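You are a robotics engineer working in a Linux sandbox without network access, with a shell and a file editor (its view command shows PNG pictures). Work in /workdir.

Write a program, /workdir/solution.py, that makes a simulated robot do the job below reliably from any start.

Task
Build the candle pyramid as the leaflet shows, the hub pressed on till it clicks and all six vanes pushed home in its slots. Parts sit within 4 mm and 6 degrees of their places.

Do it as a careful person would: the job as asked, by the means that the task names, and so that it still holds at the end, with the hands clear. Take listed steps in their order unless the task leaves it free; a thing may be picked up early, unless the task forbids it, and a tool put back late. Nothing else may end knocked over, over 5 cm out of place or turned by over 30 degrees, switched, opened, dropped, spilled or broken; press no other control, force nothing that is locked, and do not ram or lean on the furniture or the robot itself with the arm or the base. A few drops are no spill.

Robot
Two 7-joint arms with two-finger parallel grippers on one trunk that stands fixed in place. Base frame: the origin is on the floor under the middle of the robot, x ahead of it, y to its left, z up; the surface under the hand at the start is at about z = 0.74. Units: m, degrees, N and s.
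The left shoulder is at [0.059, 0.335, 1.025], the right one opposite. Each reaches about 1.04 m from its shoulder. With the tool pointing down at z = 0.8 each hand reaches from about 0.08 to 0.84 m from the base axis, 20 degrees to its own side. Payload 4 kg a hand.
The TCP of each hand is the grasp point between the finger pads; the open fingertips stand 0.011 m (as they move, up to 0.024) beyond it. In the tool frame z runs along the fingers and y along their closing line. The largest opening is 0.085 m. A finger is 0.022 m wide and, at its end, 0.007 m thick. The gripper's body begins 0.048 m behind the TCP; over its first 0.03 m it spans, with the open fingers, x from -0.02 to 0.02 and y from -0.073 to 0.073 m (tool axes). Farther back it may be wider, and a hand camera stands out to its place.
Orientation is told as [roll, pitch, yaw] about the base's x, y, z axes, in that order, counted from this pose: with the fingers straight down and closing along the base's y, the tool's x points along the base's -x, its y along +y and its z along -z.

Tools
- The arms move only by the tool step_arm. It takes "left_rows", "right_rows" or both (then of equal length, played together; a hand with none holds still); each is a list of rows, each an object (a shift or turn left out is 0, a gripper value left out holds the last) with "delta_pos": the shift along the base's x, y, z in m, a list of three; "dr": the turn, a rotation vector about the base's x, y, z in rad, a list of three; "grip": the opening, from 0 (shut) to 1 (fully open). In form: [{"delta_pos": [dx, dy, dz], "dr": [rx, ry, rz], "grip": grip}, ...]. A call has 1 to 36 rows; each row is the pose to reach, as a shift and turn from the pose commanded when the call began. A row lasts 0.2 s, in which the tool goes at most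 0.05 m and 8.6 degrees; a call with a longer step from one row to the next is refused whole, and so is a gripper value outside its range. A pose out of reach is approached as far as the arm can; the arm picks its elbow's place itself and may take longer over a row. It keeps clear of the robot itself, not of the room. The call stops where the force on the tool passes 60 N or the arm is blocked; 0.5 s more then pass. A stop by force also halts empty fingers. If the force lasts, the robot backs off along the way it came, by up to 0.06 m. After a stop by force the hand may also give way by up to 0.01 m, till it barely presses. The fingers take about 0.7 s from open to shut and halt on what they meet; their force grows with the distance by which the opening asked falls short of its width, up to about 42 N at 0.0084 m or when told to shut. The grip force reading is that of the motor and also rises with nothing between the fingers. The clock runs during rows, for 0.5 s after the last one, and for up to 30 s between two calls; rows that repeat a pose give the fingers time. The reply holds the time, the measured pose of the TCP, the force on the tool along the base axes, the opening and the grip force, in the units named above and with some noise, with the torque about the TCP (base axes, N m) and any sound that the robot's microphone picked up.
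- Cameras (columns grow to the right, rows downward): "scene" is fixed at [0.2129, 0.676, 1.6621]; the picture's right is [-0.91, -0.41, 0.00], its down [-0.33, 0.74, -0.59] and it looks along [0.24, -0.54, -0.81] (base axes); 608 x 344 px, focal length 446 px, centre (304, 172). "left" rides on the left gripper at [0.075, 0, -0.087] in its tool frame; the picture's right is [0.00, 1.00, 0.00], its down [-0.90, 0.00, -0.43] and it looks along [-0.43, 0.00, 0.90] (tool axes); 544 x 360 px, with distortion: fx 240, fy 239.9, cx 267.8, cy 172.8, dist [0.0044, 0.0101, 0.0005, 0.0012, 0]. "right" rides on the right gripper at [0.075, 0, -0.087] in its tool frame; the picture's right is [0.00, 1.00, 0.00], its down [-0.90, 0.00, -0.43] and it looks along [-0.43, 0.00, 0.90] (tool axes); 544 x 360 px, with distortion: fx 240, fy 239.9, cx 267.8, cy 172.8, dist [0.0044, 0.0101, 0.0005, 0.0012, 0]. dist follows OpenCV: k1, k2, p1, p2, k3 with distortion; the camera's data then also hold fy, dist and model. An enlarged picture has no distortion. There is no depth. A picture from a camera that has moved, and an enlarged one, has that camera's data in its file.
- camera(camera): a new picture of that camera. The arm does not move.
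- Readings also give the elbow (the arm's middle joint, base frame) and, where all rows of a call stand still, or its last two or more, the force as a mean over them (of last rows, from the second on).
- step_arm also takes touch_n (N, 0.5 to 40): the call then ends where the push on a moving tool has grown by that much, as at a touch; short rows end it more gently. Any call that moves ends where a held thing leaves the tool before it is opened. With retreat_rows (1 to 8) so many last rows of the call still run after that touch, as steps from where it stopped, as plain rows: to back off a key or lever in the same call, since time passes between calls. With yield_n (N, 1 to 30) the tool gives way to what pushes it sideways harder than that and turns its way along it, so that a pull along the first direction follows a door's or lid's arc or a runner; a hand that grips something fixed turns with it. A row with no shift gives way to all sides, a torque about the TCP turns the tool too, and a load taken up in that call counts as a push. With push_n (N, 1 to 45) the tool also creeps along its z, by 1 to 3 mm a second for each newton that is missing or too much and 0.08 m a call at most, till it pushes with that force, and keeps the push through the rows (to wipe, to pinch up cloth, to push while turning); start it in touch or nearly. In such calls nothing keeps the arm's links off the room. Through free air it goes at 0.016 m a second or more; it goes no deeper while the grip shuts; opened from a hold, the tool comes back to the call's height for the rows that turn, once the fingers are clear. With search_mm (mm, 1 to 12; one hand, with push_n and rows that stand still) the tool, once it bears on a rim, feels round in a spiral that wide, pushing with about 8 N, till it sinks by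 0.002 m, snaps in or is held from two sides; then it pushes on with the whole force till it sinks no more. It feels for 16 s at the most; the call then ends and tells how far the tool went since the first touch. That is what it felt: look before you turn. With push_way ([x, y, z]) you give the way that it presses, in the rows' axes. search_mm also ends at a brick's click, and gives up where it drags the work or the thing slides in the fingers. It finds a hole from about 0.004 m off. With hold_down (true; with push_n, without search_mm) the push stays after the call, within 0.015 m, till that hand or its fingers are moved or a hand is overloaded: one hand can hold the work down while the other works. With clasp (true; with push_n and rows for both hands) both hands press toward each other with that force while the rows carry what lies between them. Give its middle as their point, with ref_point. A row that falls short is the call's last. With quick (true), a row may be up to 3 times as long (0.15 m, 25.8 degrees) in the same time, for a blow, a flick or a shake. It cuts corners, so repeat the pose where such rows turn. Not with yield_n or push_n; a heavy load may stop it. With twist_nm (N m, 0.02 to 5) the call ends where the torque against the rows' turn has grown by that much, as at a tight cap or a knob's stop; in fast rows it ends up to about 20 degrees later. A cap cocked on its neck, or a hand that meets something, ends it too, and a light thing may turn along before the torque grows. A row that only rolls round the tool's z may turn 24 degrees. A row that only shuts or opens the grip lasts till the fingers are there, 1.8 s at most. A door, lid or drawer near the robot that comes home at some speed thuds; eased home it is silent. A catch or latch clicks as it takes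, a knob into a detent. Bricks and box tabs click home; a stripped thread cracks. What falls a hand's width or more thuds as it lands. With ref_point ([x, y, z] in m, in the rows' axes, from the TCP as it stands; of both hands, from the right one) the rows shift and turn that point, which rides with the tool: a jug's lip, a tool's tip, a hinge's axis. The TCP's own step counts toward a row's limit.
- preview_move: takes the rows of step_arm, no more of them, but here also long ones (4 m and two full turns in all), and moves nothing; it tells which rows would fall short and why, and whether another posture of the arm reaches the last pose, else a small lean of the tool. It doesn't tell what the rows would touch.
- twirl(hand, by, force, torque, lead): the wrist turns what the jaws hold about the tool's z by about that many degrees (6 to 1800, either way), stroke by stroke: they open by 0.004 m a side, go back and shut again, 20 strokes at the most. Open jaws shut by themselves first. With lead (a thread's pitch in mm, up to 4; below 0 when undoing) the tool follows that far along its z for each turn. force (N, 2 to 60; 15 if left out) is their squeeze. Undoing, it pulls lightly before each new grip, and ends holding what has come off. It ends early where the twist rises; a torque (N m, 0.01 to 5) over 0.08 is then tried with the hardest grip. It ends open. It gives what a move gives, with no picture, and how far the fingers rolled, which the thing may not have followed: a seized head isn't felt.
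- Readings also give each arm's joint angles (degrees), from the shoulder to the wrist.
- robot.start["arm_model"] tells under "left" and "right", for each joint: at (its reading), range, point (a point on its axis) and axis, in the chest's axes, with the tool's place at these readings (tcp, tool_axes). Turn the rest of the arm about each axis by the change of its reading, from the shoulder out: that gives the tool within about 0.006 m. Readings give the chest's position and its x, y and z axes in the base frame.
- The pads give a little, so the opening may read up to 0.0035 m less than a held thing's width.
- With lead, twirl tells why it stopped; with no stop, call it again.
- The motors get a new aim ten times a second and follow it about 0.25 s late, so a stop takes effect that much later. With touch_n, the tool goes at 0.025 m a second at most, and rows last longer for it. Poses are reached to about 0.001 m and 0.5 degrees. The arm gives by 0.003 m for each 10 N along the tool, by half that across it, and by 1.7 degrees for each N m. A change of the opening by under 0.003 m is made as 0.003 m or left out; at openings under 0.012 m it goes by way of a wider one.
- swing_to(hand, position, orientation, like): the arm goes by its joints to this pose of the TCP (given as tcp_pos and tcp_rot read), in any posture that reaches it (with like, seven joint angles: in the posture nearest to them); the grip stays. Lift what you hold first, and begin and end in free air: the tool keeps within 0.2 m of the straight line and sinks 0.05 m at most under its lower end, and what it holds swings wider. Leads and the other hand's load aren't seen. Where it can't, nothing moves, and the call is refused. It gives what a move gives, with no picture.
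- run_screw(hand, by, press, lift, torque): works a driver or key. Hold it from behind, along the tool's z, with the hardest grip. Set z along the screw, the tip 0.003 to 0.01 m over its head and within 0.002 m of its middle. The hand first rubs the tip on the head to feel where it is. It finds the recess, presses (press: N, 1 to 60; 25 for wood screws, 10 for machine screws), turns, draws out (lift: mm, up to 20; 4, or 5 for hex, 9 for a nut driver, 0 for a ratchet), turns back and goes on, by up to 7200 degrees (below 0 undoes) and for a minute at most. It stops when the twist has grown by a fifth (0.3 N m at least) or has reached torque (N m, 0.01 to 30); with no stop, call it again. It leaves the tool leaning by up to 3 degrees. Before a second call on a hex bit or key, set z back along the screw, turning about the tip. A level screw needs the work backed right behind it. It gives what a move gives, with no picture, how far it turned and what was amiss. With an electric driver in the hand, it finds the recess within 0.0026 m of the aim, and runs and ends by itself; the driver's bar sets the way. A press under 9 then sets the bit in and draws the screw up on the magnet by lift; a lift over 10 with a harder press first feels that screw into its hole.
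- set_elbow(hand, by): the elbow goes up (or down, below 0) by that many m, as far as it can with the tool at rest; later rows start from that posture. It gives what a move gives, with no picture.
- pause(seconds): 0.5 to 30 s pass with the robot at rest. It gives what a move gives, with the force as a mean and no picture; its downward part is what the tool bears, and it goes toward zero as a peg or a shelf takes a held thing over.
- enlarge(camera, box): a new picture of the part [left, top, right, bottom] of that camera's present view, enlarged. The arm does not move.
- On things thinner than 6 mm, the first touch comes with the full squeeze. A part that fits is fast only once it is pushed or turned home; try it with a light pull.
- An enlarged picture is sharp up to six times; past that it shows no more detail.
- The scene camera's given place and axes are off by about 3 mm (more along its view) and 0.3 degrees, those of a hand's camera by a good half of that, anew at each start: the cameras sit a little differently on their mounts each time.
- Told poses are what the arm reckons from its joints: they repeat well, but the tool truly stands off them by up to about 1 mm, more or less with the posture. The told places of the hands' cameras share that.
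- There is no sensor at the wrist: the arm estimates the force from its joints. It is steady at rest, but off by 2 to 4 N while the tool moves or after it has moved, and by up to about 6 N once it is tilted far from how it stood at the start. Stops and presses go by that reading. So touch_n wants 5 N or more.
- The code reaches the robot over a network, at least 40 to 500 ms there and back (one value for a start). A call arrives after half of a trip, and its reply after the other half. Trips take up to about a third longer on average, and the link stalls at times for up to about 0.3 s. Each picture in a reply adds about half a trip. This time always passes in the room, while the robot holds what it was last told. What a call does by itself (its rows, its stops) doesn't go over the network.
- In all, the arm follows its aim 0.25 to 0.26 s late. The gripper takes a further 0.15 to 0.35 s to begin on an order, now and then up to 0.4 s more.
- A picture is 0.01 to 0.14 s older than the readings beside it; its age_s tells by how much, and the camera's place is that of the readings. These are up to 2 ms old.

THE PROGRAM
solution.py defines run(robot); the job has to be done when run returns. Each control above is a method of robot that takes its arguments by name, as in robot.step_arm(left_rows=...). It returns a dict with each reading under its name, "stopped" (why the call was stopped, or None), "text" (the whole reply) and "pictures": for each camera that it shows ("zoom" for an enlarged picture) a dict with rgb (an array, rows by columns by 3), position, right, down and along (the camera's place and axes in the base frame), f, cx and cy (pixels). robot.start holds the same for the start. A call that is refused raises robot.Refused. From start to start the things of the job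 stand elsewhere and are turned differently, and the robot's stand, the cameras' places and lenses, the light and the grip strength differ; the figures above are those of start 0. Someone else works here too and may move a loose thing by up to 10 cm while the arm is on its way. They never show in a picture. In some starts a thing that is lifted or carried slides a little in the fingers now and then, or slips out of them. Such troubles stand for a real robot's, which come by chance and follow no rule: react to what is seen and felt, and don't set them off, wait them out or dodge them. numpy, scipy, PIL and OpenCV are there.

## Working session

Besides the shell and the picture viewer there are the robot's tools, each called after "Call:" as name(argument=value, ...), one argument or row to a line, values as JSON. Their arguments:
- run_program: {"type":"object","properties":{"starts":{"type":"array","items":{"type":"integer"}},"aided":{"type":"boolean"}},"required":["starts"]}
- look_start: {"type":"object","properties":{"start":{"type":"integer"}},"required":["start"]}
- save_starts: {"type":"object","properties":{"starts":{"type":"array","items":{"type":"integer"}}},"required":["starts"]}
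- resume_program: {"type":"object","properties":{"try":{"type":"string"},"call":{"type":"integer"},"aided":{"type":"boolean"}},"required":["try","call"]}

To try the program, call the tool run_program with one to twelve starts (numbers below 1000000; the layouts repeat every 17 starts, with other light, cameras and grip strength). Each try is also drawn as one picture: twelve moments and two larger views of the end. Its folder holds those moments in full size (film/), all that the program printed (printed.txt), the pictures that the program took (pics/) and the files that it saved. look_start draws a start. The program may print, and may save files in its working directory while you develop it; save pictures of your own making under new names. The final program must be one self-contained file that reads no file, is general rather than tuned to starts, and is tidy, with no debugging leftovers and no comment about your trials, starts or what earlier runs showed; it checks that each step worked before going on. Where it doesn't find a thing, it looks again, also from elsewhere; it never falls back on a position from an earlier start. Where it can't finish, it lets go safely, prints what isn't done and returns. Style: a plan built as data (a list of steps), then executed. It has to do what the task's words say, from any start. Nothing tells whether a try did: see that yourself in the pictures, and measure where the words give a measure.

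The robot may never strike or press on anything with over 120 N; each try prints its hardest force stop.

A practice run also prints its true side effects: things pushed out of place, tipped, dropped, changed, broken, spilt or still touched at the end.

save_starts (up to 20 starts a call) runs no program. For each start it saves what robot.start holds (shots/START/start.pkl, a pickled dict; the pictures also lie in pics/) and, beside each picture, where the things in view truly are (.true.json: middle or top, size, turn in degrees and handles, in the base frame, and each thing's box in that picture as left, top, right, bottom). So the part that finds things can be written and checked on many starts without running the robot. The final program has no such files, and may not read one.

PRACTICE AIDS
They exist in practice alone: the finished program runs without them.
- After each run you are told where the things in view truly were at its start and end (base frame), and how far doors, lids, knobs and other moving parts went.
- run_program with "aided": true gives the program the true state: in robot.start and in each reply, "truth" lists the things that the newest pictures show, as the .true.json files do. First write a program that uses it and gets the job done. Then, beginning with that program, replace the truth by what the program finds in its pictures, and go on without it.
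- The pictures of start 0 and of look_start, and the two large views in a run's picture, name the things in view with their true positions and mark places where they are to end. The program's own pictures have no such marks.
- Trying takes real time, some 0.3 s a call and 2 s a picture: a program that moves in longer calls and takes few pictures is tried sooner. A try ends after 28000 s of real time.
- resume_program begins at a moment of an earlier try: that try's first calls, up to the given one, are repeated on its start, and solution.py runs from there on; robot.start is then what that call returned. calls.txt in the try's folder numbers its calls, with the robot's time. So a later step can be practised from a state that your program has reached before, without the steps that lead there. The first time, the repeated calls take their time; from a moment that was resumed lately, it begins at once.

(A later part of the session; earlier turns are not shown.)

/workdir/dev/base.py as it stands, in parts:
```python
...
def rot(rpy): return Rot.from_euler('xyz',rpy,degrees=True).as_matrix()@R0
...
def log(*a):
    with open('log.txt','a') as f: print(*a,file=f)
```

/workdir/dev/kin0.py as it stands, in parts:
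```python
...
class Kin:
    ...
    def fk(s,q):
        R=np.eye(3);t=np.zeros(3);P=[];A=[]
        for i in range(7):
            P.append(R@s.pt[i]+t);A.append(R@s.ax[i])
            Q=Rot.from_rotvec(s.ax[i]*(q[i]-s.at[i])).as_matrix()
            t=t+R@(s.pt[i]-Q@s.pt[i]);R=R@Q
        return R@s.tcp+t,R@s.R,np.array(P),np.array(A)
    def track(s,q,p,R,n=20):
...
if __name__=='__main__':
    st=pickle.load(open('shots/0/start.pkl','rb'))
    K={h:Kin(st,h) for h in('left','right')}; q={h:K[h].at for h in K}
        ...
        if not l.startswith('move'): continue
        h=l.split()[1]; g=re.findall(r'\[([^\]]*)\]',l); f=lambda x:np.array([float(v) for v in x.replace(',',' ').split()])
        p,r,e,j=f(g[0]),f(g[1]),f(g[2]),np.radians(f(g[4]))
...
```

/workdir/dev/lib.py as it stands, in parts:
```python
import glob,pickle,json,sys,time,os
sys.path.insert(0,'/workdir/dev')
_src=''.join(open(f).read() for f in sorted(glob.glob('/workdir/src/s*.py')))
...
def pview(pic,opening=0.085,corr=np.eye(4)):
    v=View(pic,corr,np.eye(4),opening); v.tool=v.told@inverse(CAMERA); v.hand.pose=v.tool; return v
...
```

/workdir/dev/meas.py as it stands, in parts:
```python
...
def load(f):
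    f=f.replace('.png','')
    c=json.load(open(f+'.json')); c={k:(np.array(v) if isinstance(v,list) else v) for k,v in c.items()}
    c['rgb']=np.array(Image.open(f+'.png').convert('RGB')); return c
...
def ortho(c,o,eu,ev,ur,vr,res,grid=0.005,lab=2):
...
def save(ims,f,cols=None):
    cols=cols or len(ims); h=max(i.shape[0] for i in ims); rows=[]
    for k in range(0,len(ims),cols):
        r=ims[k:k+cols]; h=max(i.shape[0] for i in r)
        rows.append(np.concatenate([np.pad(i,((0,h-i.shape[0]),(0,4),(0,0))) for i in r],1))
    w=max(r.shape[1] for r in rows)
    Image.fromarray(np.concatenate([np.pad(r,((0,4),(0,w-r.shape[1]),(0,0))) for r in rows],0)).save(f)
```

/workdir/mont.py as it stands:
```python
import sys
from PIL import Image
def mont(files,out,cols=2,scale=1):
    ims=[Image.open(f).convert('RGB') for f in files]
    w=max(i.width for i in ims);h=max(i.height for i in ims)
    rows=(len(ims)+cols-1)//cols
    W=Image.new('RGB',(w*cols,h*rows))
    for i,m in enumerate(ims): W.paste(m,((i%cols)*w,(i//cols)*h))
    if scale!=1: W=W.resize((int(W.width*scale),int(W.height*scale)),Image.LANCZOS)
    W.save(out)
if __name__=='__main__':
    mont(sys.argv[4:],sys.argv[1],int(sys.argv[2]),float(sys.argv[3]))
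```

View /workdir/pics/m.png

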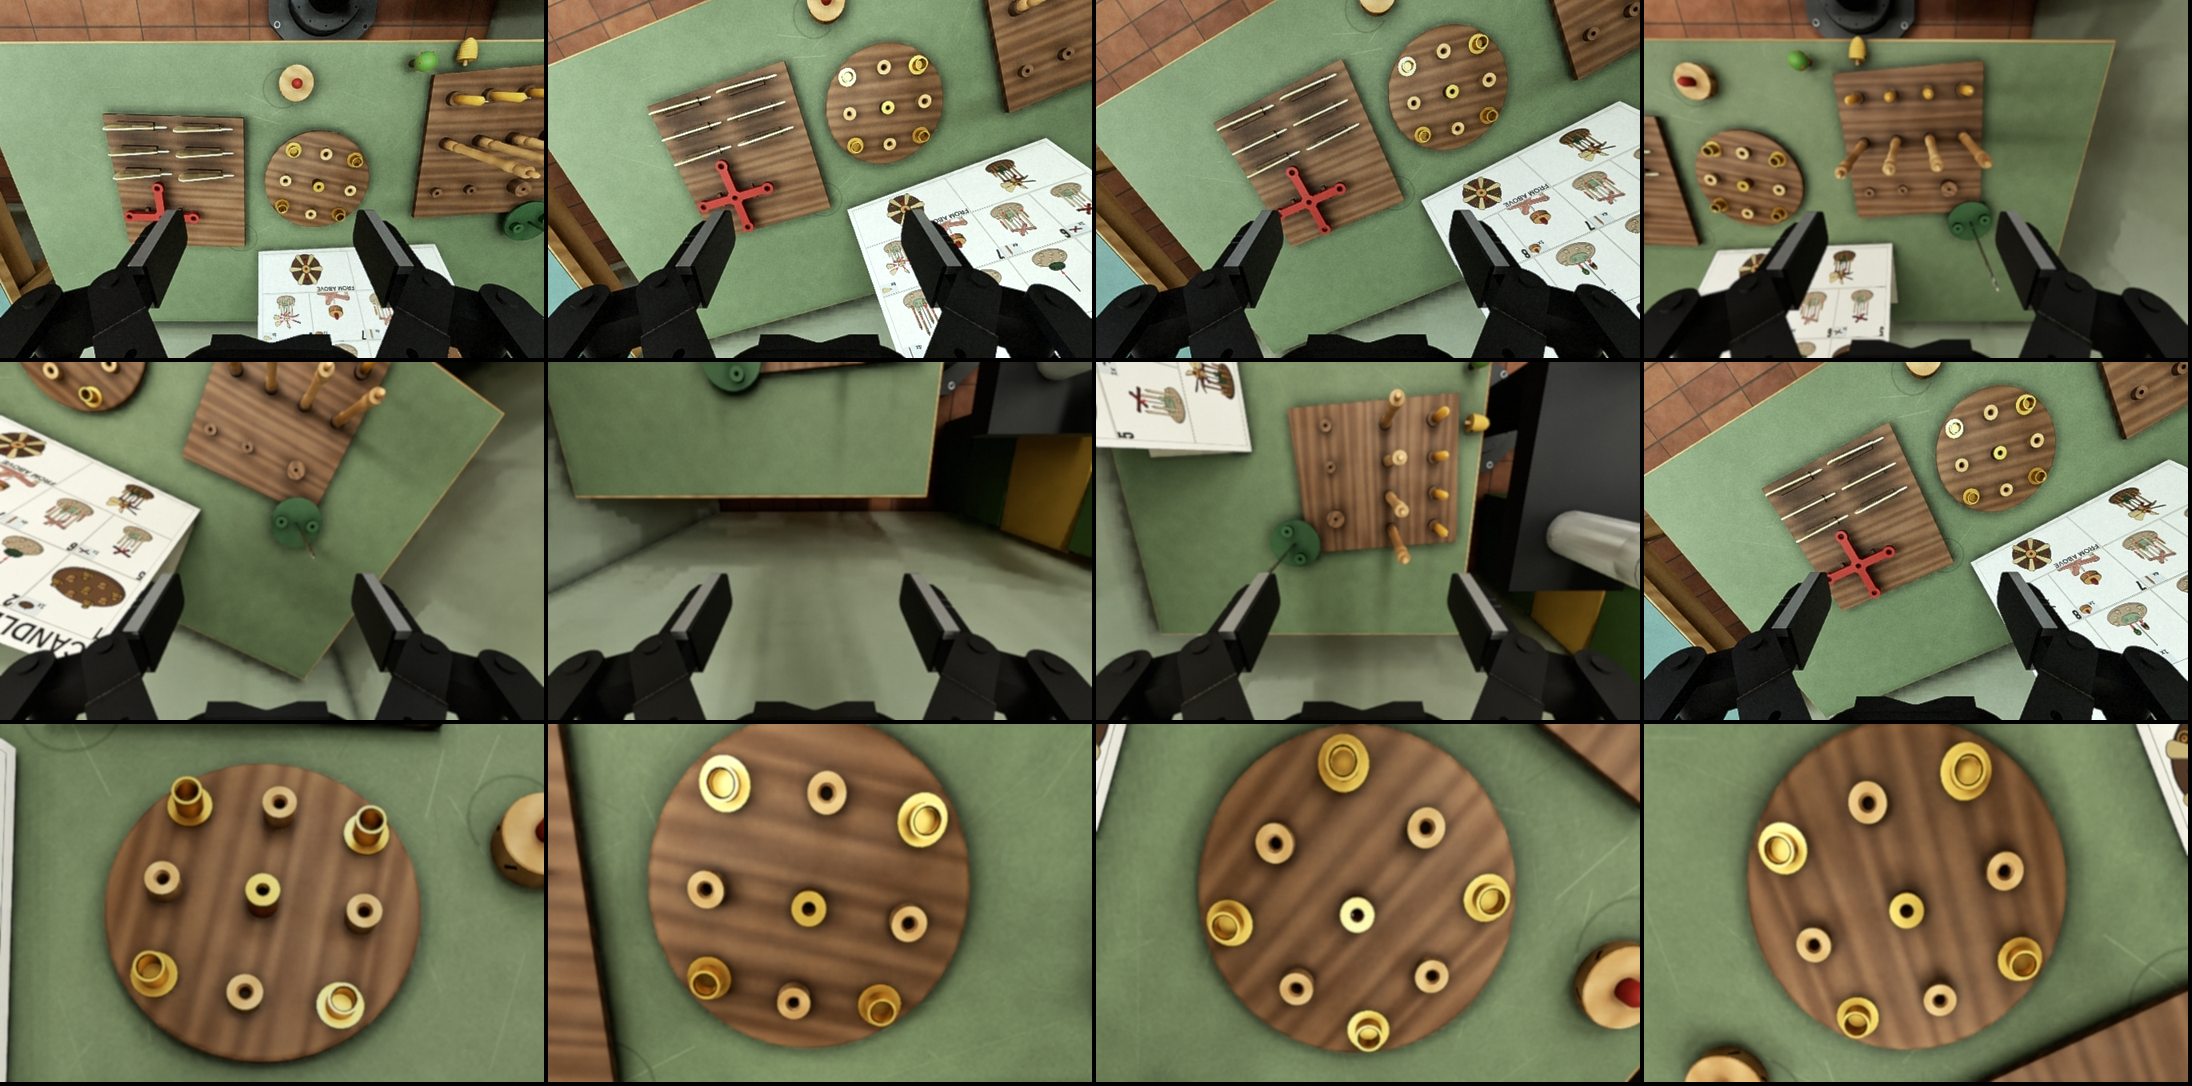

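View /workdir/pics/m2.png

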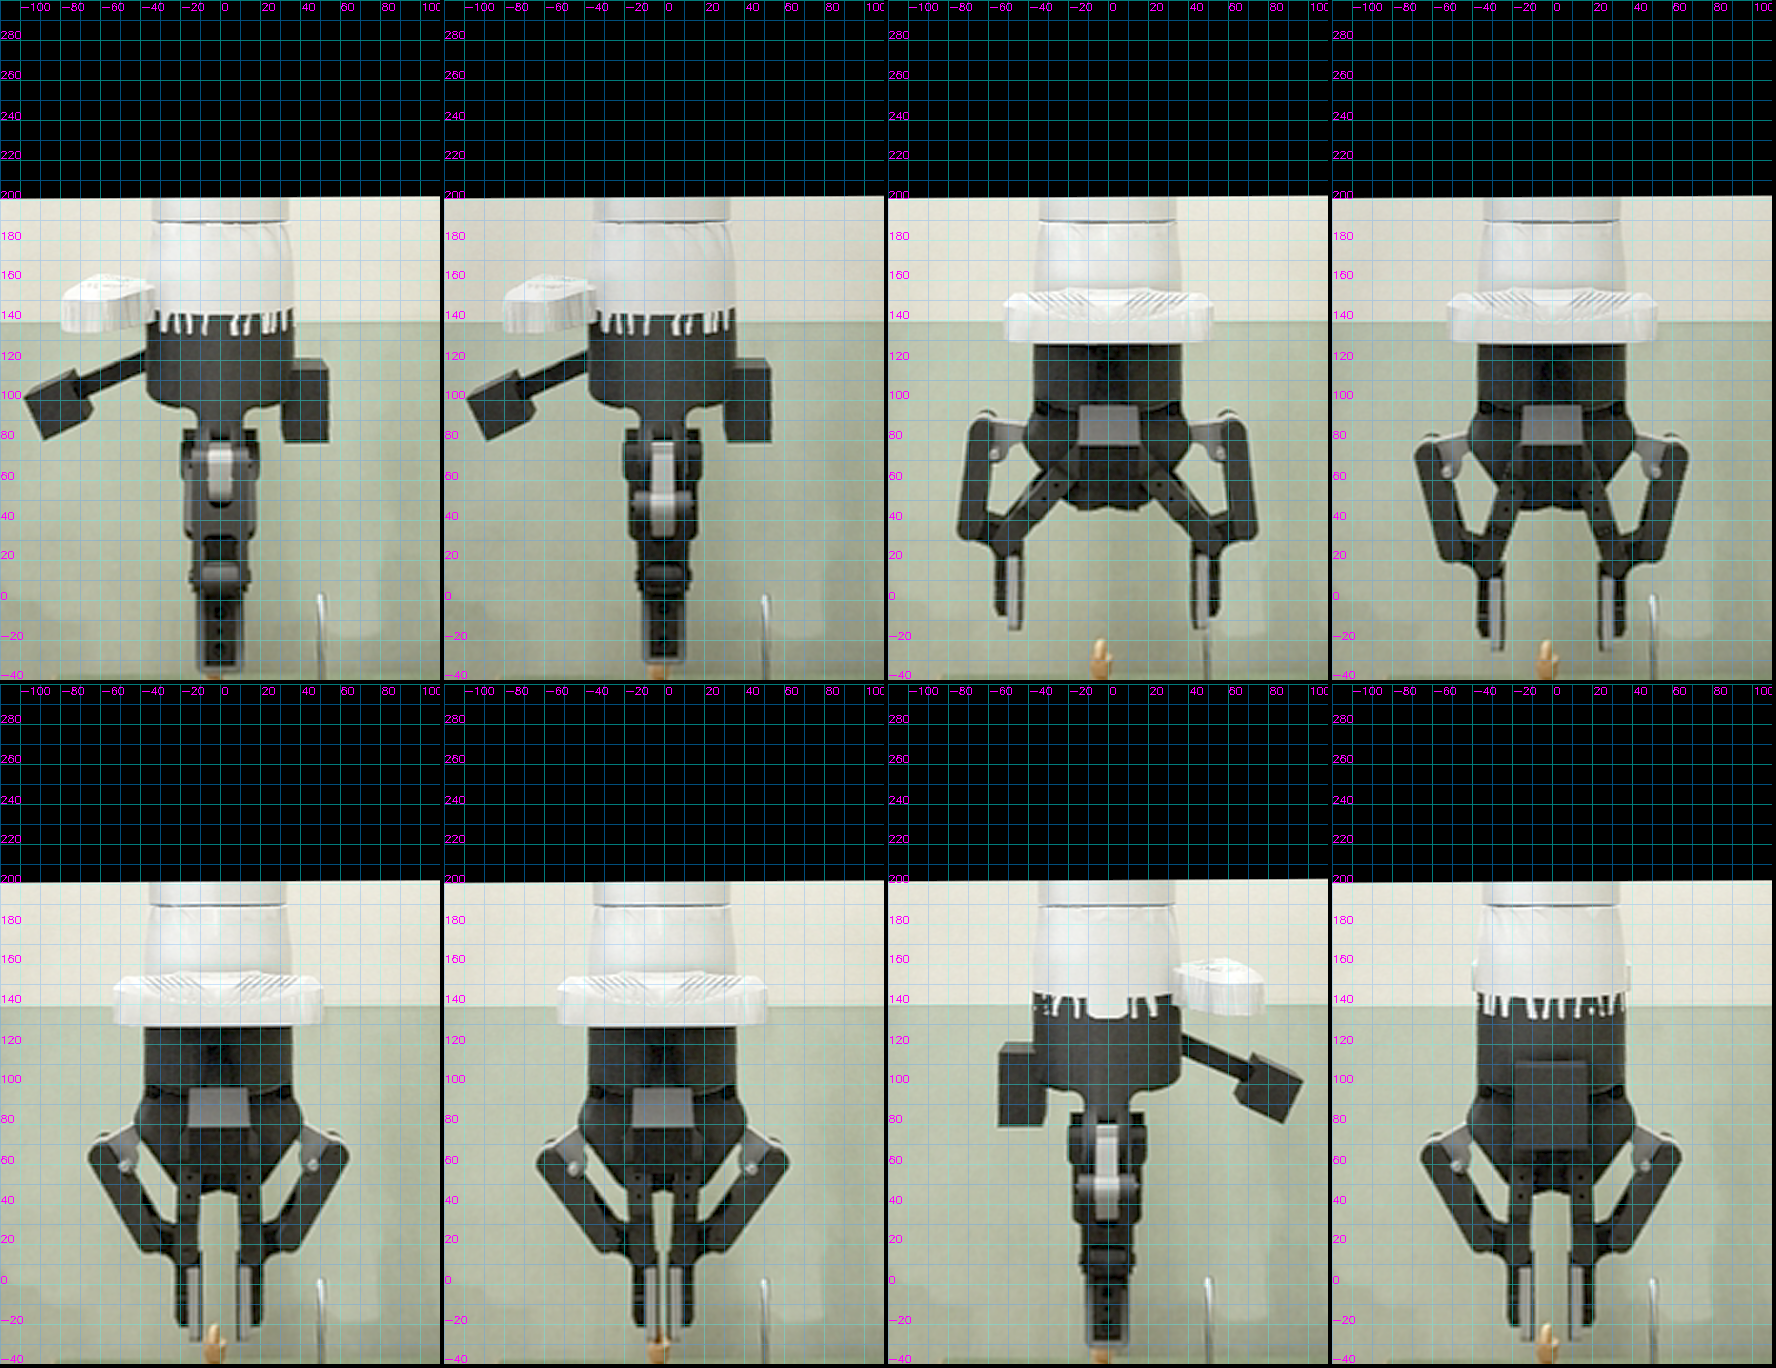

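```bash
cd /workdir && cut -c1-330 runs/008_start23/log.txt | head -14; for s in 17 18 19 20 21 22 24 25; do echo $s $(grep -vc None runs/008_start$s/log.txt) $(awk '{print}' runs/008_start$s/log.txt | grep -o '\] [0-9.]* ' | awk '$2>2' | wc -l); done; head -5 runs/008_start23/calls.txt | cut -c1-200; python3 - <<'EOF'
import pickle,numpy as np
for s in range(17):
    d=pickle.load(open(f'/workdir/shots/{s}/start.pkl','rb'))
    print(s,[d[h+'_joint angles'] for h in ('left','right')],d['left_tcp_pos'],d['chest position'])
EOF
```

```text
move right [ 0.3971 -0.22    1.1268] [0. 5. 0.] err [-0.2  0.3  1.1] 0.66 None [-1.9, 0.3, 1.7] [74.0, 18.1, 79.6, 83.7, -17.1, 97.3, -176.0]
move right [ 0.6109 -0.2794  1.1213] [  0.  10. -30.] err [-79.2  21.1   0.2] 11.37 None [0.5, 0.3, 2.5] [37.5, 42.8, 82.0, 56.4, -45.2, 117.4, -175.4]
move right [ 0.48   -0.5788  1.1213] [  0.  10. -90.] err [ 44.3 284.1  -1. ] 63.79 None [-2.0, 0.2, 1.9] [35.9, 43.1, 87.1, 60.5, -46.5, 117.3, -175.1]
move left [0.3971 0.22   1.1268] [0. 5. 0.] err [-0.8  0.5 -0.6] 0.5 None [0.3, -1.4, 0.2] [-9.0, 10.8, -32.0, 81.6, 3.8, 93.4, 157.2]
move left [0.6109 0.2794 1.1213] [ 0. 10. 30.] err [-4.1 -2.1 -0.6] 0.63 None [-1.4, -2.1, -0.2] [0.3, 45.5, -9.4, 25.5, 0.8, 117.6, 143.6]
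move left [0.48   0.5788 1.1213] [-0. 10. 90.] err [0.  0.3 0.3] 0.28 None [0.2, -2.2, -1.0] [-34.1, 29.1, 3.5, 54.7, -9.7, 102.1, 125.9]
move left [0.48   0.2588 1.1213] [-0. 10. 90.] err [-0.2  1.1 -0.9] 0.32 None [0.9, -2.1, -0.2] [-3.5, 14.8, -7.4, 76.6, -8.4, 88.0, 86.6]
move left [0.529  0.0565 0.981 ] [-0. 35. 90.] err [0.3 0.1 1.3] 0.39 None [-1.5, -2.3, -0.9] [1.3, 30.4, -15.8, 90.0, -31.7, 55.5, 92.4]
move left [ 0.5465 -0.121   1.0424] [0. 0. 0.] err [-1.7  0.9 -1.9] 0.49 None [-0.5, -1.6, -0.1] [44.8, 62.7, 86.5, 2.0, -85.3, 116.8, 137.7]
move left [ 0.5203 -0.1058  1.0424] [  0.   0. 120.] err [ 1.1 -2.1  1. ] 0.62 None [1.1, -1.2, -0.6] [58.3, 59.0, 82.4, 29.8, -68.0, 112.7, 33.5]
move left [ 0.5203 -0.1362  1.0424] [   0.    0. -120.] err [-0.6  0.3  0.9] 0.14 None [-1.1, -1.5, -1.2] [51.8, 61.2, 78.2, 12.0, -72.2, 115.7, -98.5]
move left [0.48   0.5788 1.1213] [-0. 10. 90.] err [ 1.7 -1.1 -0.5] 0.14 None [0.4, -1.6, -0.7] [-48.2, 31.6, -26.7, 53.8, 4.7, 101.6, 115.4]
move right [ 0.48   -0.2588  1.1213] [  0.  10. -90.] err [ 42.9 -35.6  -1.9] 62.91 None [0.6, 1.2, 1.4] [36.4, 43.5, 88.3, 61.2, -47.0, 117.5, -175.4]
move right [ 0.529  -0.2985  0.981 ] [  0.  35. -90.] err [ -6.4   3.3 136.3] 66.84 None [-0.4, -1.8, 2.2] [36.6, 43.4, 88.6, 62.1, -47.1, 116.9, -175.7]
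17 0 0
18 0 0
19 0 0
20 0 0
21 0 0
22 0 2
24 0 0
25 0 0
1 2.1 s step_arm
2 2.3 s enlarge
3 4.0 s step_arm
4 4.2 s enlarge
5 5.3 s step_arm
0 [[-5.4, 16.3, -38.2, 87.9, 10.2, 79.3, 146.4], [-10.6, 17.9, -46.7, 86.0, 13.0, 81.7, 143.4]] [0.427, 0.1714, 1.0629] [-0.0001, 0.0001, 1.0249]
1 [[-20.0, 24.2, -47.0, 84.7, 17.8, 78.8, 152.1], [-6.1, 19.1, -43.7, 84.8, 13.2, 81.4, 142.0]] [0.4853, 0.2444, 1.0415] [-0.0, 0.0, 1.0248]
2 [[2.4, 10.5, -22.5, 84.8, 4.0, 85.4, 155.2], [8.7, 35.0, -32.0, 69.6, 18.1, 80.1, 141.0]] [0.4165, 0.1949, 1.1047] [-0.0, -0.0, 1.0248]
3 [[-8.4, 31.7, -48.1, 74.9, 23.0, 83.2, 141.7], [-27.7, 30.7, -65.1, 83.1, 27.9, 83.6, 142.6]] [0.5157, 0.1708, 1.0418] [0.0, 0.0, 1.0247]
4 [[-8.5, 22.8, -33.1, 81.8, 12.4, 79.1, 155.2], [-19.1, 28.7, -54.2, 80.3, 23.1, 82.5, 145.4]] [0.4943, 0.2242, 1.0461] [-0.0001, -0.0003, 1.0248]
5 [[14.5, 23.4, -25.3, 82.2, 10.1, 76.6, 139.7], [-31.7, 33.0, -70.0, 86.9, 31.1, 81.8, 140.2]] [0.4503, 0.092, 1.0312] [0.0002, -0.0001, 1.0245]
6 [[15.9, 22.5, -23.2, 80.0, 8.9, 79.2, 140.9], [-38.5, 33.9, -74.9, 92.0, 33.2, 80.0, 140.0]] [0.4498, 0.0923, 1.047] [0.0, -0.0, 1.025]
7 [[1.4, 24.1, -42.8, 80.9, 16.3, 81.4, 135.8], [-41.2, 18.2, -76.6, 90.0, 17.7, 85.7, 144.0]] [0.4458, 0.1119, 1.0558] [0.0001, 0.0002, 1.025]
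8 [[-7.1, 26.7, -37.9, 79.1, 16.3, 79.5, 149.2], [-35.7, 33.0, -72.4, 89.7, 31.8, 80.7, 140.8]] [0.5069, 0.1957, 1.0379] [0.0002, 0.0001, 1.0248]
9 [[-30.3, 18.8, -67.7, 88.5, 17.5, 84.3, 142.0], [13.0, 24.1, -28.7, 80.3, 11.6, 78.5, 138.1]] [0.4108, 0.2061, 1.0865] [0.0001, -0.0, 1.0248]
10 [[9.9, 19.8, -28.2, 74.4, 9.2, 88.1, 142.8], [-25.6, 32.1, -62.9, 86.0, 28.8, 79.4, 141.0]] [0.4452, 0.1174, 1.1024] [0.0002, 0.0, 1.0248]
11 [[-17.3, 36.9, -62.7, 81.1, 32.8, 81.5, 134.8], [-9.6, 29.3, -45.9, 76.2, 20.7, 83.0, 145.1]] [0.51, 0.1879, 1.0115] [-0.0001, 0.0, 1.0249]
12 [[-37.9, 30.3, -74.4, 84.8, 29.2, 86.7, 144.0], [-1.4, 20.0, -40.1, 83.2, 12.9, 81.4, 141.1]] [0.4683, 0.2761, 1.0667] [0.0, 0.0001, 1.0247]
13 [[4.9, 29.1, -27.2, 74.5, 13.0, 79.4, 148.4], [-46.1, 34.6, -86.0, 88.5, 34.6, 89.0, 140.2]] [0.5221, 0.151, 1.0283] [0.0001, 0.0, 1.0247]
14 [[11.2, 19.7, -25.7, 78.7, 8.4, 83.6, 143.4], [-35.2, 20.3, -73.9, 89.5, 19.5, 84.9, 140.5]] [0.444, 0.1179, 1.0779] [0.0, -0.0, 1.0246]
15 [[-38.3, 43.2, -74.2, 81.6, 41.3, 85.6, 145.5], [1.9, 21.7, -37.7, 85.3, 13.4, 77.5, 139.5]] [0.532, 0.3317, 1.0065] [-0.0001, 0.0002, 1.0248]
16 [[-31.3, 26.6, -80.7, 84.9, 26.2, 90.4, 131.9], [-11.4, 16.4, -45.7, 85.6, 11.8, 82.9, 145.5]] [0.4159, 0.196, 1.0999] [0.0, 0.0, 1.025]
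```

```bash
cd /workdir && cat > dev/t5.py <<'EOF'
import sys;sys.path.insert(0,'/workdir/dev')
from kin0 import *
for s in range(17,26):
    st=pickle.load(open(f'shots/{s-17}/start.pkl','rb'))
    K={h:Kin(st,h) for h in('left','right')}; q={h:K[h].at for h in K}
    for i,l in enumerate(open(f'runs/008_start{s}/log.txt')):
        if not l.startswith('move'): continue
        h=l.split()[1]; g=re.findall(r'\[([^\]]*)\]',l); f=lambda x:np.array([float(v) for v in x.replace(',',' ').split()])
        p,r,e,j=f(g[0]),f(g[1]),f(g[2]),np.radians(f(g[4]))
        qq=K[h].track(q[h],p,rot(r))
        if np.abs(np.degrees(qq-j)).max()>4 and (s!=23 or h=='left' or i==0): print(s,i,h,r,'from',np.degrees(q[h]).round().astype(int),'pred',np.degrees(qq).round().astype(int),'got',np.degrees(j).round().astype(int))
        q[h]=j
EOF
python3 dev/t5.py; grep -n . runs/008_start23/printed.txt | head -5; python3 mont.py pics/m.png 3 0.8 $(ls runs/008_start23/film/* | head -3)
```

```text
17 1 right [  0.  10. -30.] from [-18  12 -44  82   7  94 154] pred [ -4  48 -31  23  17 119 138] got [ -2  46 -20  26   8 118 141]
17 3 left [0. 5. 0.] from [ -5  16 -38  88  10  79 146] pred [-13  12 -37  81   5  94 156] got [-17  12 -43  81   6  94 154]
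17 4 left [ 0. 10. 30.] from [-17  12 -43  81   6  94 154] pred [ -3  48 -30  23  16 119 139] got [ -2  46 -17  26   6 118 142]
17 11 left [-0. 10. 90.] from [  49   19    9   84   -3   77 -100] pred [-27  29  18  55 -16 103 130] got [-53  33 -38  54  10 102 111]
17 17 right [  0.  10. -90.] from [  60   28   18   72   -8   82 -103] pred [-24  30  25  55 -19 104 133] got [-53  33 -37  54   9 102 112]
18 1 right [  0.  10. -30.] from [-19  13 -46  81   7  94 154] pred [ -4  48 -32  23  18 119 138] got [  1  45  -4  25  -3 117 144]
18 3 left [0. 5. 0.] from [-20  24 -47  85  18  79 152] pred [-22  14 -51  81   9  94 152] got [ -5  11 -27  81   3  94 159]
18 11 left [-0. 10. 90.] from [ 53  31  24  66 -12  85 -92] pred [-27  29  18  55 -17 103 131] got [-51  32 -32  54   7 101 114]
18 17 right [  0.  10. -90.] from [ 59  33  35  66 -18  86 -87] pred [-22  30  27  55 -21 104 134] got [-50  32 -30  54   6 102 115]
19 0 right [0. 5. 0.] from [  9  35 -32  70  18  80 141] pred [-11  12 -35  81   5  94 156] got [ -8  11 -31  81   4  94 158]
19 1 right [  0.  10. -30.] from [ -8  11 -31  81   4  94 158] pred [ -2  47 -20  23   9 119 141] got [  2  46  -1  24  -6 118 145]
19 3 left [0. 5. 0.] from [  2  11 -22  85   4  85 155] pred [ -1  10 -21  81   2  94 159] got [-19  13 -47  81   7  94 153]
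19 4 left [ 0. 10. 30.] from [-19  13 -47  81   7  94 153] pred [ -4  48 -32  23  18 119 138] got [  1  46  -4  25  -3 117 144]
19 11 left [-0. 10. 90.] from [ 50  34  37  65 -20  87 -77] pred [-25  30  22  55 -18 104 132] got [-47  31 -22  54   2 102 118]
19 17 right [  0.  10. -90.] from [ 51  48  31  37 -22  99 -93] pred [-26  29  20  55 -17 103 131] got [-53  33 -36  54   9 102 112]
20 0 right [0. 5. 0.] from [-28  31 -65  83  28  84 143] pred [-32  21 -71  80  17  96 143] got [-20  13 -47  81   7  94 153]
20 1 right [  0.  10. -30.] from [-20  13 -47  81   7  94 153] pred [ -4  48 -33  23  19 119 138] got [  2  45  -1  25  -5 118 145]
20 3 left [0. 5. 0.] from [ -8  32 -48  75  23  83 142] pred [-24  15 -54  81  10  95 151] got [-35  27 -84  81  24  99 134]
20 4 left [ 0. 10. 30.] from [-35  27 -84  81  24  99 134] pred [ -7  52 -60  22  40 122 132] got [ -4  46 -29  27  14 117 139]
20 11 left [-0. 10. 90.] from [ 46  34  15  61  -8  86 -92] pred [-32  29   8  55 -12 102 127] got [-53  33 -38  54  10 102 111]
20 17 right [  0.  10. -90.] from [ 57  37  37  60 -21  89 -86] pred [-23  30  26  55 -20 104 133] got [-48  31 -26  54   4 101 116]
21 0 right [0. 5. 0.] from [-19  29 -54  80  23  83 145] pred [-27  17 -59  81  12  95 148] got [-30  18 -64  81  13  95 147]
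21 1 right [  0.  10. -30.] from [-30  18 -64  81  13  95 147] pred [ -6  50 -45  22  28 120 135] got [ -3  46 -25  26  12 118 140]
21 3 left [0. 5. 0.] from [ -9  23 -33  82  12  79 155] pred [-11  12 -35  81   5  94 156] got [-20  13 -47  81   8  94 153]
21 4 left [ 0. 10. 30.] from [-20  13 -47  81   8  94 153] pred [ -4  48 -33  23  19 119 138] got [ -3  46 -22  26  10 118 140]
21 11 left [-0. 10. 90.] from [  57   23    9   79   -4   79 -108] pred [-24  30  23  55 -19 104 132] got [-51  32 -32  54   7 101 114]
21 13 right [  0.  35. -90.] from [-14  16 -23  76  -3  88  82] pred [-31  11 -25 121 -36  59 117] got [-36  12 -31 121 -35  58 116]
21 17 right [  0.  10. -90.] from [  48   18    0   85    0   77 -108] pred [-28  29  16  55 -16 103 130] got [-49  32 -28  54   5 102 115]
22 0 right [0. 5. 0.] from [-32  33 -70  87  31  82 140] pred [-34  23 -76  80  19  97 139] got [139 -28  89  84  25 100 133]
22 1 right [  0.  10. -30.] from [139 -28  89  84  25 100 133] pred [169 -52 116  25  43 122 132] got [175 -46 159  26   9 117 143]
22 2 right [  0.  10. -90.] from [175 -46 159  26   9 117 143] pred [138 -29 172  55  -4 102 125] got [125 -32 146  56   8 102 116]
22 3 left [0. 5. 0.] from [ 14  23 -25  82  10  77 140] pred [ -2  10 -23  81   2  94 159] got [-19  13 -46  81   7  94 154]
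22 4 left [ 0. 10. 30.] from [-19  13 -46  81   7  94 154] pred [ -4  48 -32  23  18 119 138] got [ -2  46 -21  26   9 118 141]
22 11 left [-0. 10. 90.] from [  57   27   15   73   -7   81 -103] pred [-25  29  21  55 -18 104 132] got [-52  33 -34  54   9 102 113]
22 14 right [0. 0. 0.] from [133 -18 136 116 -27  57 110] pred [185 -30 127  80  24  82 122] got [175 -47  91  81  46  95 100]
22 15 right [   0.    0. -120.] from [175 -47  91  81  46  95 100] pred [180 -27 120  86  24  80  -1] got [175 -32 108  86  31  84  -8]
22 16 right [  0.   0. 120.] from [175 -32 108  86  31  84  -8] pred [ 195  -25  141   81   16   79 -115] got [176 -41  96  84  40  90 -70]
22 17 right [  0.  10. -90.] from [176 -41  96  84  40  90 -70] pred [120 -65  52  56  74 132  75] got [114 -54  78  56  53 118  85]
23 0 right [0. 5. 0.] from [-38  34 -75  92  33  80 140] pred [-34  25 -80  80  22  98 137] got [  74   18   80   84  -17   97 -176]
23 3 left [0. 5. 0.] from [ 16  23 -23  80   9  79 141] pred [  0  10 -21  81   2  94 160] got [ -9  11 -32  82   4  93 157]
23 4 left [ 0. 10. 30.] from [ -9  11 -32  82   4  93 157] pred [ -2  47 -21  23   9 119 141] got [  0  46  -9  26   1 118 144]
23 8 left [0. 0. 0.] from [  1  30 -16  90 -32  56  92] pred [ 44  67 -13  -6  14 120 138] got [ 45  63  86   2 -85 117 138]
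23 9 left [  0.   0. 120.] from [ 45  63  86   2 -85 117 138] pred [ 59  62  94  30 -78 116  35] got [ 58  59  82  30 -68 113  34]
23 10 left [   0.    0. -120.] from [ 58  59  82  30 -68 113  34] pred [ 52  62  83  13 -76 116 -98] got [ 52  61  78  12 -72 116 -98]
23 11 left [-0. 10. 90.] from [ 52  61  78  12 -72 116 -98] pred [-11  35  55  56 -34 109 143] got [-48  32 -27  54   5 102 115]
24 1 right [  0.  10. -30.] from [-33  22 -74  81  18  96 141] pred [ -6  51 -52  22  34 121 134] got [ -3  46 -25  26  12 118 140]
24 3 left [0. 5. 0.] from [  1  24 -43  81  16  81 136] pred [-17  13 -43  81   7  94 154] got [-22  14 -51  81   9  94 152]
24 4 left [ 0. 10. 30.] from [-22  14 -51  81   9  94 152] pred [ -4  49 -35  23  21 119 137] got [ -2  46 -17  25   6 118 142]
24 11 left [-0. 10. 90.] from [ 52  39  23  52 -15  91 -94] pred [-28  29  15  55 -15 103 130] got [-51  33 -33  53   8 102 113]
24 17 right [  0.  10. -90.] from [ 44  30  17  68  -8  83 -89] pred [-31  29   9  55 -12 102 128] got [-53  33 -36  54   9 102 112]
25 0 right [0. 5. 0.] from [-36  33 -72  90  32  81 141] pred [-34  24 -78  80  20  98 138] got [-23  15 -53  81   9  94 151]
25 1 right [  0.  10. -30.] from [-23  15 -53  81   9  94 151] pred [ -5  49 -37  23  22 120 137] got [ -2  46 -21  26   9 117 141]
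25 3 left [0. 5. 0.] from [ -7  27 -38  79  16  79 149] pred [-15  12 -41  81   6  94 155] got [-18  13 -45  81   7  94 154]
25 4 left [ 0. 10. 30.] from [-18  13 -45  81   7  94 154] pred [ -4  48 -31  23  17 119 138] got [  2  45  -2  25  -5 118 145]
25 11 left [-0. 10. 90.] from [ 57  37  38  61 -22  89 -84] pred [-23  30  26  55 -20 104 133] got [-48  32 -26  54   5 102 116]
25 17 right [  0.  10. -90.] from [ 48  35  19  60 -11  87 -92] pred [-30  29  11  55 -13 103 128] got [-53  33 -36  54   9 102 112]
```

```bash
cd /workdir && python3 - <<'EOF'
import pickle,numpy as np
for s in (20,22,23):
    d=pickle.load(open(f'runs/008_start{s}/data.pkl','rb'))
    for x in d[:5]: print(s,x[1],x[2]['time'],x[2]['left_joint angles'],x[2]['left_elbow'],x[2]['right_joint angles'],x[2]['right_elbow'])
EOF
cat runs/008_start22/calls.txt | head -8; ls runs/008_start23/film | head -3
```

```text
20 right 1.4 [-29.2, 43.7, -73.3, 79.0, 41.5, 86.7, 138.8] [0.3052, 0.4779, 1.3329] [-19.9, 13.2, -47.3, 81.2, 7.5, 93.8, 153.3] [0.1441, -0.3679, 1.435]
20 right 5.2 [-29.2, 43.6, -73.3, 79.0, 41.5, 86.7, 138.7] [0.3051, 0.478, 1.3339] [1.8, 45.2, -1.1, 24.9, -5.3, 117.6, 145.3] [0.3581, -0.326, 1.3218]
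20 right 7.4 [-29.1, 43.6, -73.3, 79.1, 41.5, 86.7, 138.7] [0.3051, 0.478, 1.3339] [-31.7, 29.8, 9.2, 54.2, -13.0, 103.4, 127.9] [0.2359, -0.4451, 1.3891]
20 left 8.8 [-35.2, 27.2, -84.3, 80.8, 24.0, 98.7, 134.1] [0.2059, 0.4469, 1.402] [-31.6, 29.8, 9.2, 54.3, -12.9, 103.4, 127.8] [0.2359, -0.4451, 1.3891]
20 left 11.5 [-4.0, 46.1, -28.6, 26.7, 14.3, 117.3, 139.4] [0.3602, 0.357, 1.319] [-31.6, 29.8, 9.2, 54.3, -12.9, 103.3, 127.8] [0.2359, -0.4451, 1.3891]
22 right 1.3 [-3.1, 31.4, -41.3, 74.3, 20.3, 81.7, 143.2] [0.275, 0.3478, 1.3859] [138.6, -28.4, 89.0, 83.5, 24.7, 99.8, 133.2] [0.2129, -0.45, 1.398]
22 right 5.0 [-3.1, 31.4, -41.3, 74.2, 20.3, 81.7, 143.2] [0.275, 0.3478, 1.3859] [175.4, -46.1, 159.2, 25.5, 9.4, 117.4, 142.8] [0.3619, -0.336, 1.318]
22 right 7.3 [-3.1, 31.4, -41.3, 74.3, 20.3, 81.7, 143.2] [0.275, 0.349, 1.386] [125.3, -31.5, 146.4, 55.5, 7.6, 101.5, 115.9] [0.199, -0.497, 1.3851]
22 left 8.9 [-18.7, 13.0, -45.8, 81.2, 7.1, 93.8, 153.5] [0.1431, 0.3661, 1.4362] [125.6, -31.5, 146.5, 55.5, 7.7, 101.6, 115.9] [0.1998, -0.4969, 1.3851]
22 left 11.2 [-2.4, 45.9, -21.4, 25.8, 9.3, 117.6, 141.1] [0.3599, 0.348, 1.3192] [125.5, -31.5, 146.5, 55.5, 7.8, 101.5, 115.9] [0.1999, -0.496, 1.386]
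23 right 2.1 [14.9, 36.2, -29.3, 57.1, 16.7, 90.3, 140.8] [0.2989, 0.273, 1.366] [74.0, 18.1, 79.6, 83.7, -17.1, 97.3, -176.0] [0.108, -0.2019, 1.4229]
23 right 4.0 [14.8, 36.1, -29.3, 57.2, 16.7, 90.3, 140.8] [0.2989, 0.273, 1.366] [37.5, 42.8, 82.0, 56.4, -45.2, 117.4, -175.4] [0.297, -0.1609, 1.329]
23 right 5.3 [14.9, 36.2, -29.3, 57.1, 16.7, 90.3, 140.8] [0.2989, 0.273, 1.366] [35.9, 43.1, 87.1, 60.5, -46.5, 117.3, -175.1] [0.3029, -0.168, 1.328]
23 left 7.3 [-9.0, 10.8, -32.0, 81.6, 3.8, 93.4, 157.2] [0.1341, 0.3479, 1.4391] [35.8, 43.2, 87.1, 60.4, -46.6, 117.4, -175.6] [0.3042, -0.1679, 1.3271]
23 left 9.8 [0.3, 45.5, -9.4, 25.5, 0.8, 117.6, 143.6] [0.3592, 0.3338, 1.321] [35.9, 43.1, 87.1, 60.5, -46.5, 117.4, -175.6] [0.304, -0.168, 1.3281]
1 1.3 s step_arm
2 1.4 s enlarge
3 5.0 s step_arm
4 5.1 s enlarge
5 7.3 s step_arm
6 7.4 s enlarge
7 8.9 s step_arm
8 8.9 s enlarge
00_0s.png
01_5s.png
02_13s.png
```

```bash
cd /workdir; cat > dev/t5.py <<'EOF'
import sys;sys.path.insert(0,'/workdir/dev')
from kin0 import *
from scipy.optimize import least_squares
st=pickle.load(open(f'shots/0/start.pkl','rb'))
K={h:Kin(st,h) for h in('left','right')}
D=[]
for s in (17,18,19,20,21,24,25):
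    q={}
    for i,l in enumerate(open(f'runs/008_start{s}/log.txt')):
        if not l.startswith('move') or i>17: continue
        h=l.split()[1]; g=re.findall(r'\[([^\]]*)\]',l); f=lambda x:np.array([float(v) for v in x.replace(',',' ').split()])
        p,r,e,j=f(g[0]),f(g[1]),f(g[2]),np.radians(f(g[4]))
        if h in q and s in(17,20,21): D.append((i,h,q[h],p,rot(r),j))
        q[h]=j
def track(s,q,p,R,W,k,q0,n=10):
    p0,R0,_,_=s.fk(q); rv=Rot.from_matrix(R@R0.T).as_rotvec()
    rows=max(np.linalg.norm(p-p0)/0.049,np.degrees(np.linalg.norm(rv))/8.4); n=int(np.ceil(rows))
    for i in range(n+2):
        f=min(1,(i+1)/n); pt=p0+(p-p0)*f; Rt=Rot.from_rotvec(rv*f).as_matrix()@R0
        a,B,P,A=s.fk(q)
        J=np.r_[np.cross(A,a-P).T,A.T]
        e=np.r_[pt-a,Rot.from_matrix(Rt@B.T).as_rotvec()]
        Ji=(W[:,None]*J.T)@np.linalg.inv((J*W)@J.T+1e-5*np.eye(6))
        q=q+Ji@e+(np.eye(7)-Ji@J)@(k*(q0-q))*(i<n)
    return q
def res(x,mode):
    W=np.exp(np.r_[x[:6],0]) if mode==0 else np.ones(7)
    k=0 if mode==0 else x[0]; q0=np.r_[x[1],0.4,x[2],1.4,x[3],1.4,x[4]]
    return np.array([np.degrees(track(K[h],q,p,R,W,k,q0)-j)[2] for i,h,q,p,R,j in D])
print([d[0] for d in D]); print(res(np.zeros(6),0).round())
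for mode in(0,1):
    r=least_squares(res,np.zeros(6)+0.01,args=(mode,),loss='soft_l1',max_nfev=12); print(r.x.round(2),r.fun.round())
EOF
time python3 dev/t5.py
```

```text
[1, 2, 4, 5, 6, 7, 8, 9, 10, 11, 12, 13, 14, 15, 16, 17, 1, 2, 4, 5, 6, 7, 8, 9, 10, 11, 12, 13, 14, 15, 16, 17, 1, 2, 4, 5, 6, 7, 8, 9, 10, 11, 12, 13, 14, 15, 16, 17]
[-11.   1. -13.   1.   0.   0.   0.   1.   1.  56.   0.  -0.  -1.   1.
  -1.  62. -32.   3. -30.  -3.  -0.   0.   0.   0.   1.  46.   2.  -2.
  -1.   0.   1.  52. -20.   0. -11.   0.  -0.  -0.  -0.   1.   1.  56.
  -0.   5.  -0.   0.   0.  44.]
[ 0.39 -1.56 -0.09  0.17  0.89 -0.37] [  1.  -5.  -1.  -4.   3.   0.   4.   1.   3.  44.   3.   3.   2.   1.
   1.  50. -20.  -0. -16.  -9.   1.   6.   0.  -0.   3.  37.   8.   1.
  -2.   2.   2.  46.  -5.  -6.   1.  -5.   2.   1.   5.   0.   3.  42.
   1.   5.   5.  -1.   2.  31.]
[ 0.24 -0.58 -0.18 -0.84  1.02  0.01] [ -3.   3.  -5.   1.  -3.  -3.  -4.  -6.  -7.  28.  -1.  -2.  -0.  -2.
  -4.  27. -22. -13.  -0.   9.   4.   3.   9.   7.   7.  29. -15. -14.
 -12. -14. -14.  17.  -1.   8.  -1.   5.   1.  -1.   0.  -3.  -3.  23.
   3.   7.   5.   1.  -1.  17.]
real	0m17.336s
user	0m17.424s
sys	0m0.056s
```

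```bash
cd /workdir/dev && cat > t4.py <<'EOF'
from lib import *
for s in (17,20,21,24):
    d=pickle.load(open(f'/workdir/runs/008_start{s}/data.pkl','rb'))
    for h in('left','right'):
        o=[]
        for x in d:
            if x[1]==h and x[0] in('survey','cal'):
                a=x[3]['rgb'].reshape(-1,3).astype(float); m=(a[:,1]>a[:,0]*1.08)&(a[:,1]>a[:,2]*1.1)&(a[:,1]>60)
                o.append(tuple(np.median(a[m],0).astype(int).tolist()))
        print(s,h,*o)
d=pickle.load(open(f'/workdir/runs/008_start20/data.pkl','rb'))
S=[x for x in d if x[0]=='survey']
v=pview(S[4][3]); 
ims=[ortho(S[k][3],[0,0,0.74],[0,-1,0],[1,0,0],(-0.85,0.85),(0.15,1.1),0.002,0.05,2) for k in (1,4,6,7)]
save(ims,'/workdir/pics/m.png',2)
EOF
python3 t4.py
```

```text
17 left (102, 117, 79) (96, 110, 74) (96, 111, 75) (105, 121, 81) (131, 148, 104) (104, 118, 82) (115, 130, 90) (124, 140, 98)
17 right (140, 159, 112) (119, 136, 94) (127, 153, 111) (127, 145, 101) (133, 150, 104) (117, 133, 93) (126, 142, 100) (127, 143, 100)
20 left (131, 154, 112) (118, 140, 99) (113, 135, 98) (117, 139, 100) (143, 166, 123) (130, 153, 111) (109, 128, 93) (129, 152, 111)
20 right (147, 168, 127) (133, 153, 115) (135, 157, 117) (147, 170, 127) (124, 144, 106) (126, 146, 107) (140, 161, 120) (117, 136, 100)
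21 left (100, 118, 85) (109, 129, 92) (109, 128, 94) (100, 118, 85) (130, 150, 111) (106, 124, 90) (121, 141, 103) (112, 130, 96)
21 right (149, 165, 119) (132, 148, 105) (136, 153, 110) (138, 156, 111) (133, 148, 105) (123, 138, 97) (139, 154, 110) (130, 145, 103)
24 left (104, 123, 88) (102, 120, 85) (105, 123, 89) (104, 124, 88) (132, 152, 112) (98, 114, 82) (128, 148, 108) (119, 137, 101)
24 right (157, 175, 126) (155, 175, 124) (142, 165, 118) (146, 163, 116) (154, 173, 121) (132, 149, 104) (140, 157, 111) (132, 148, 103)
```

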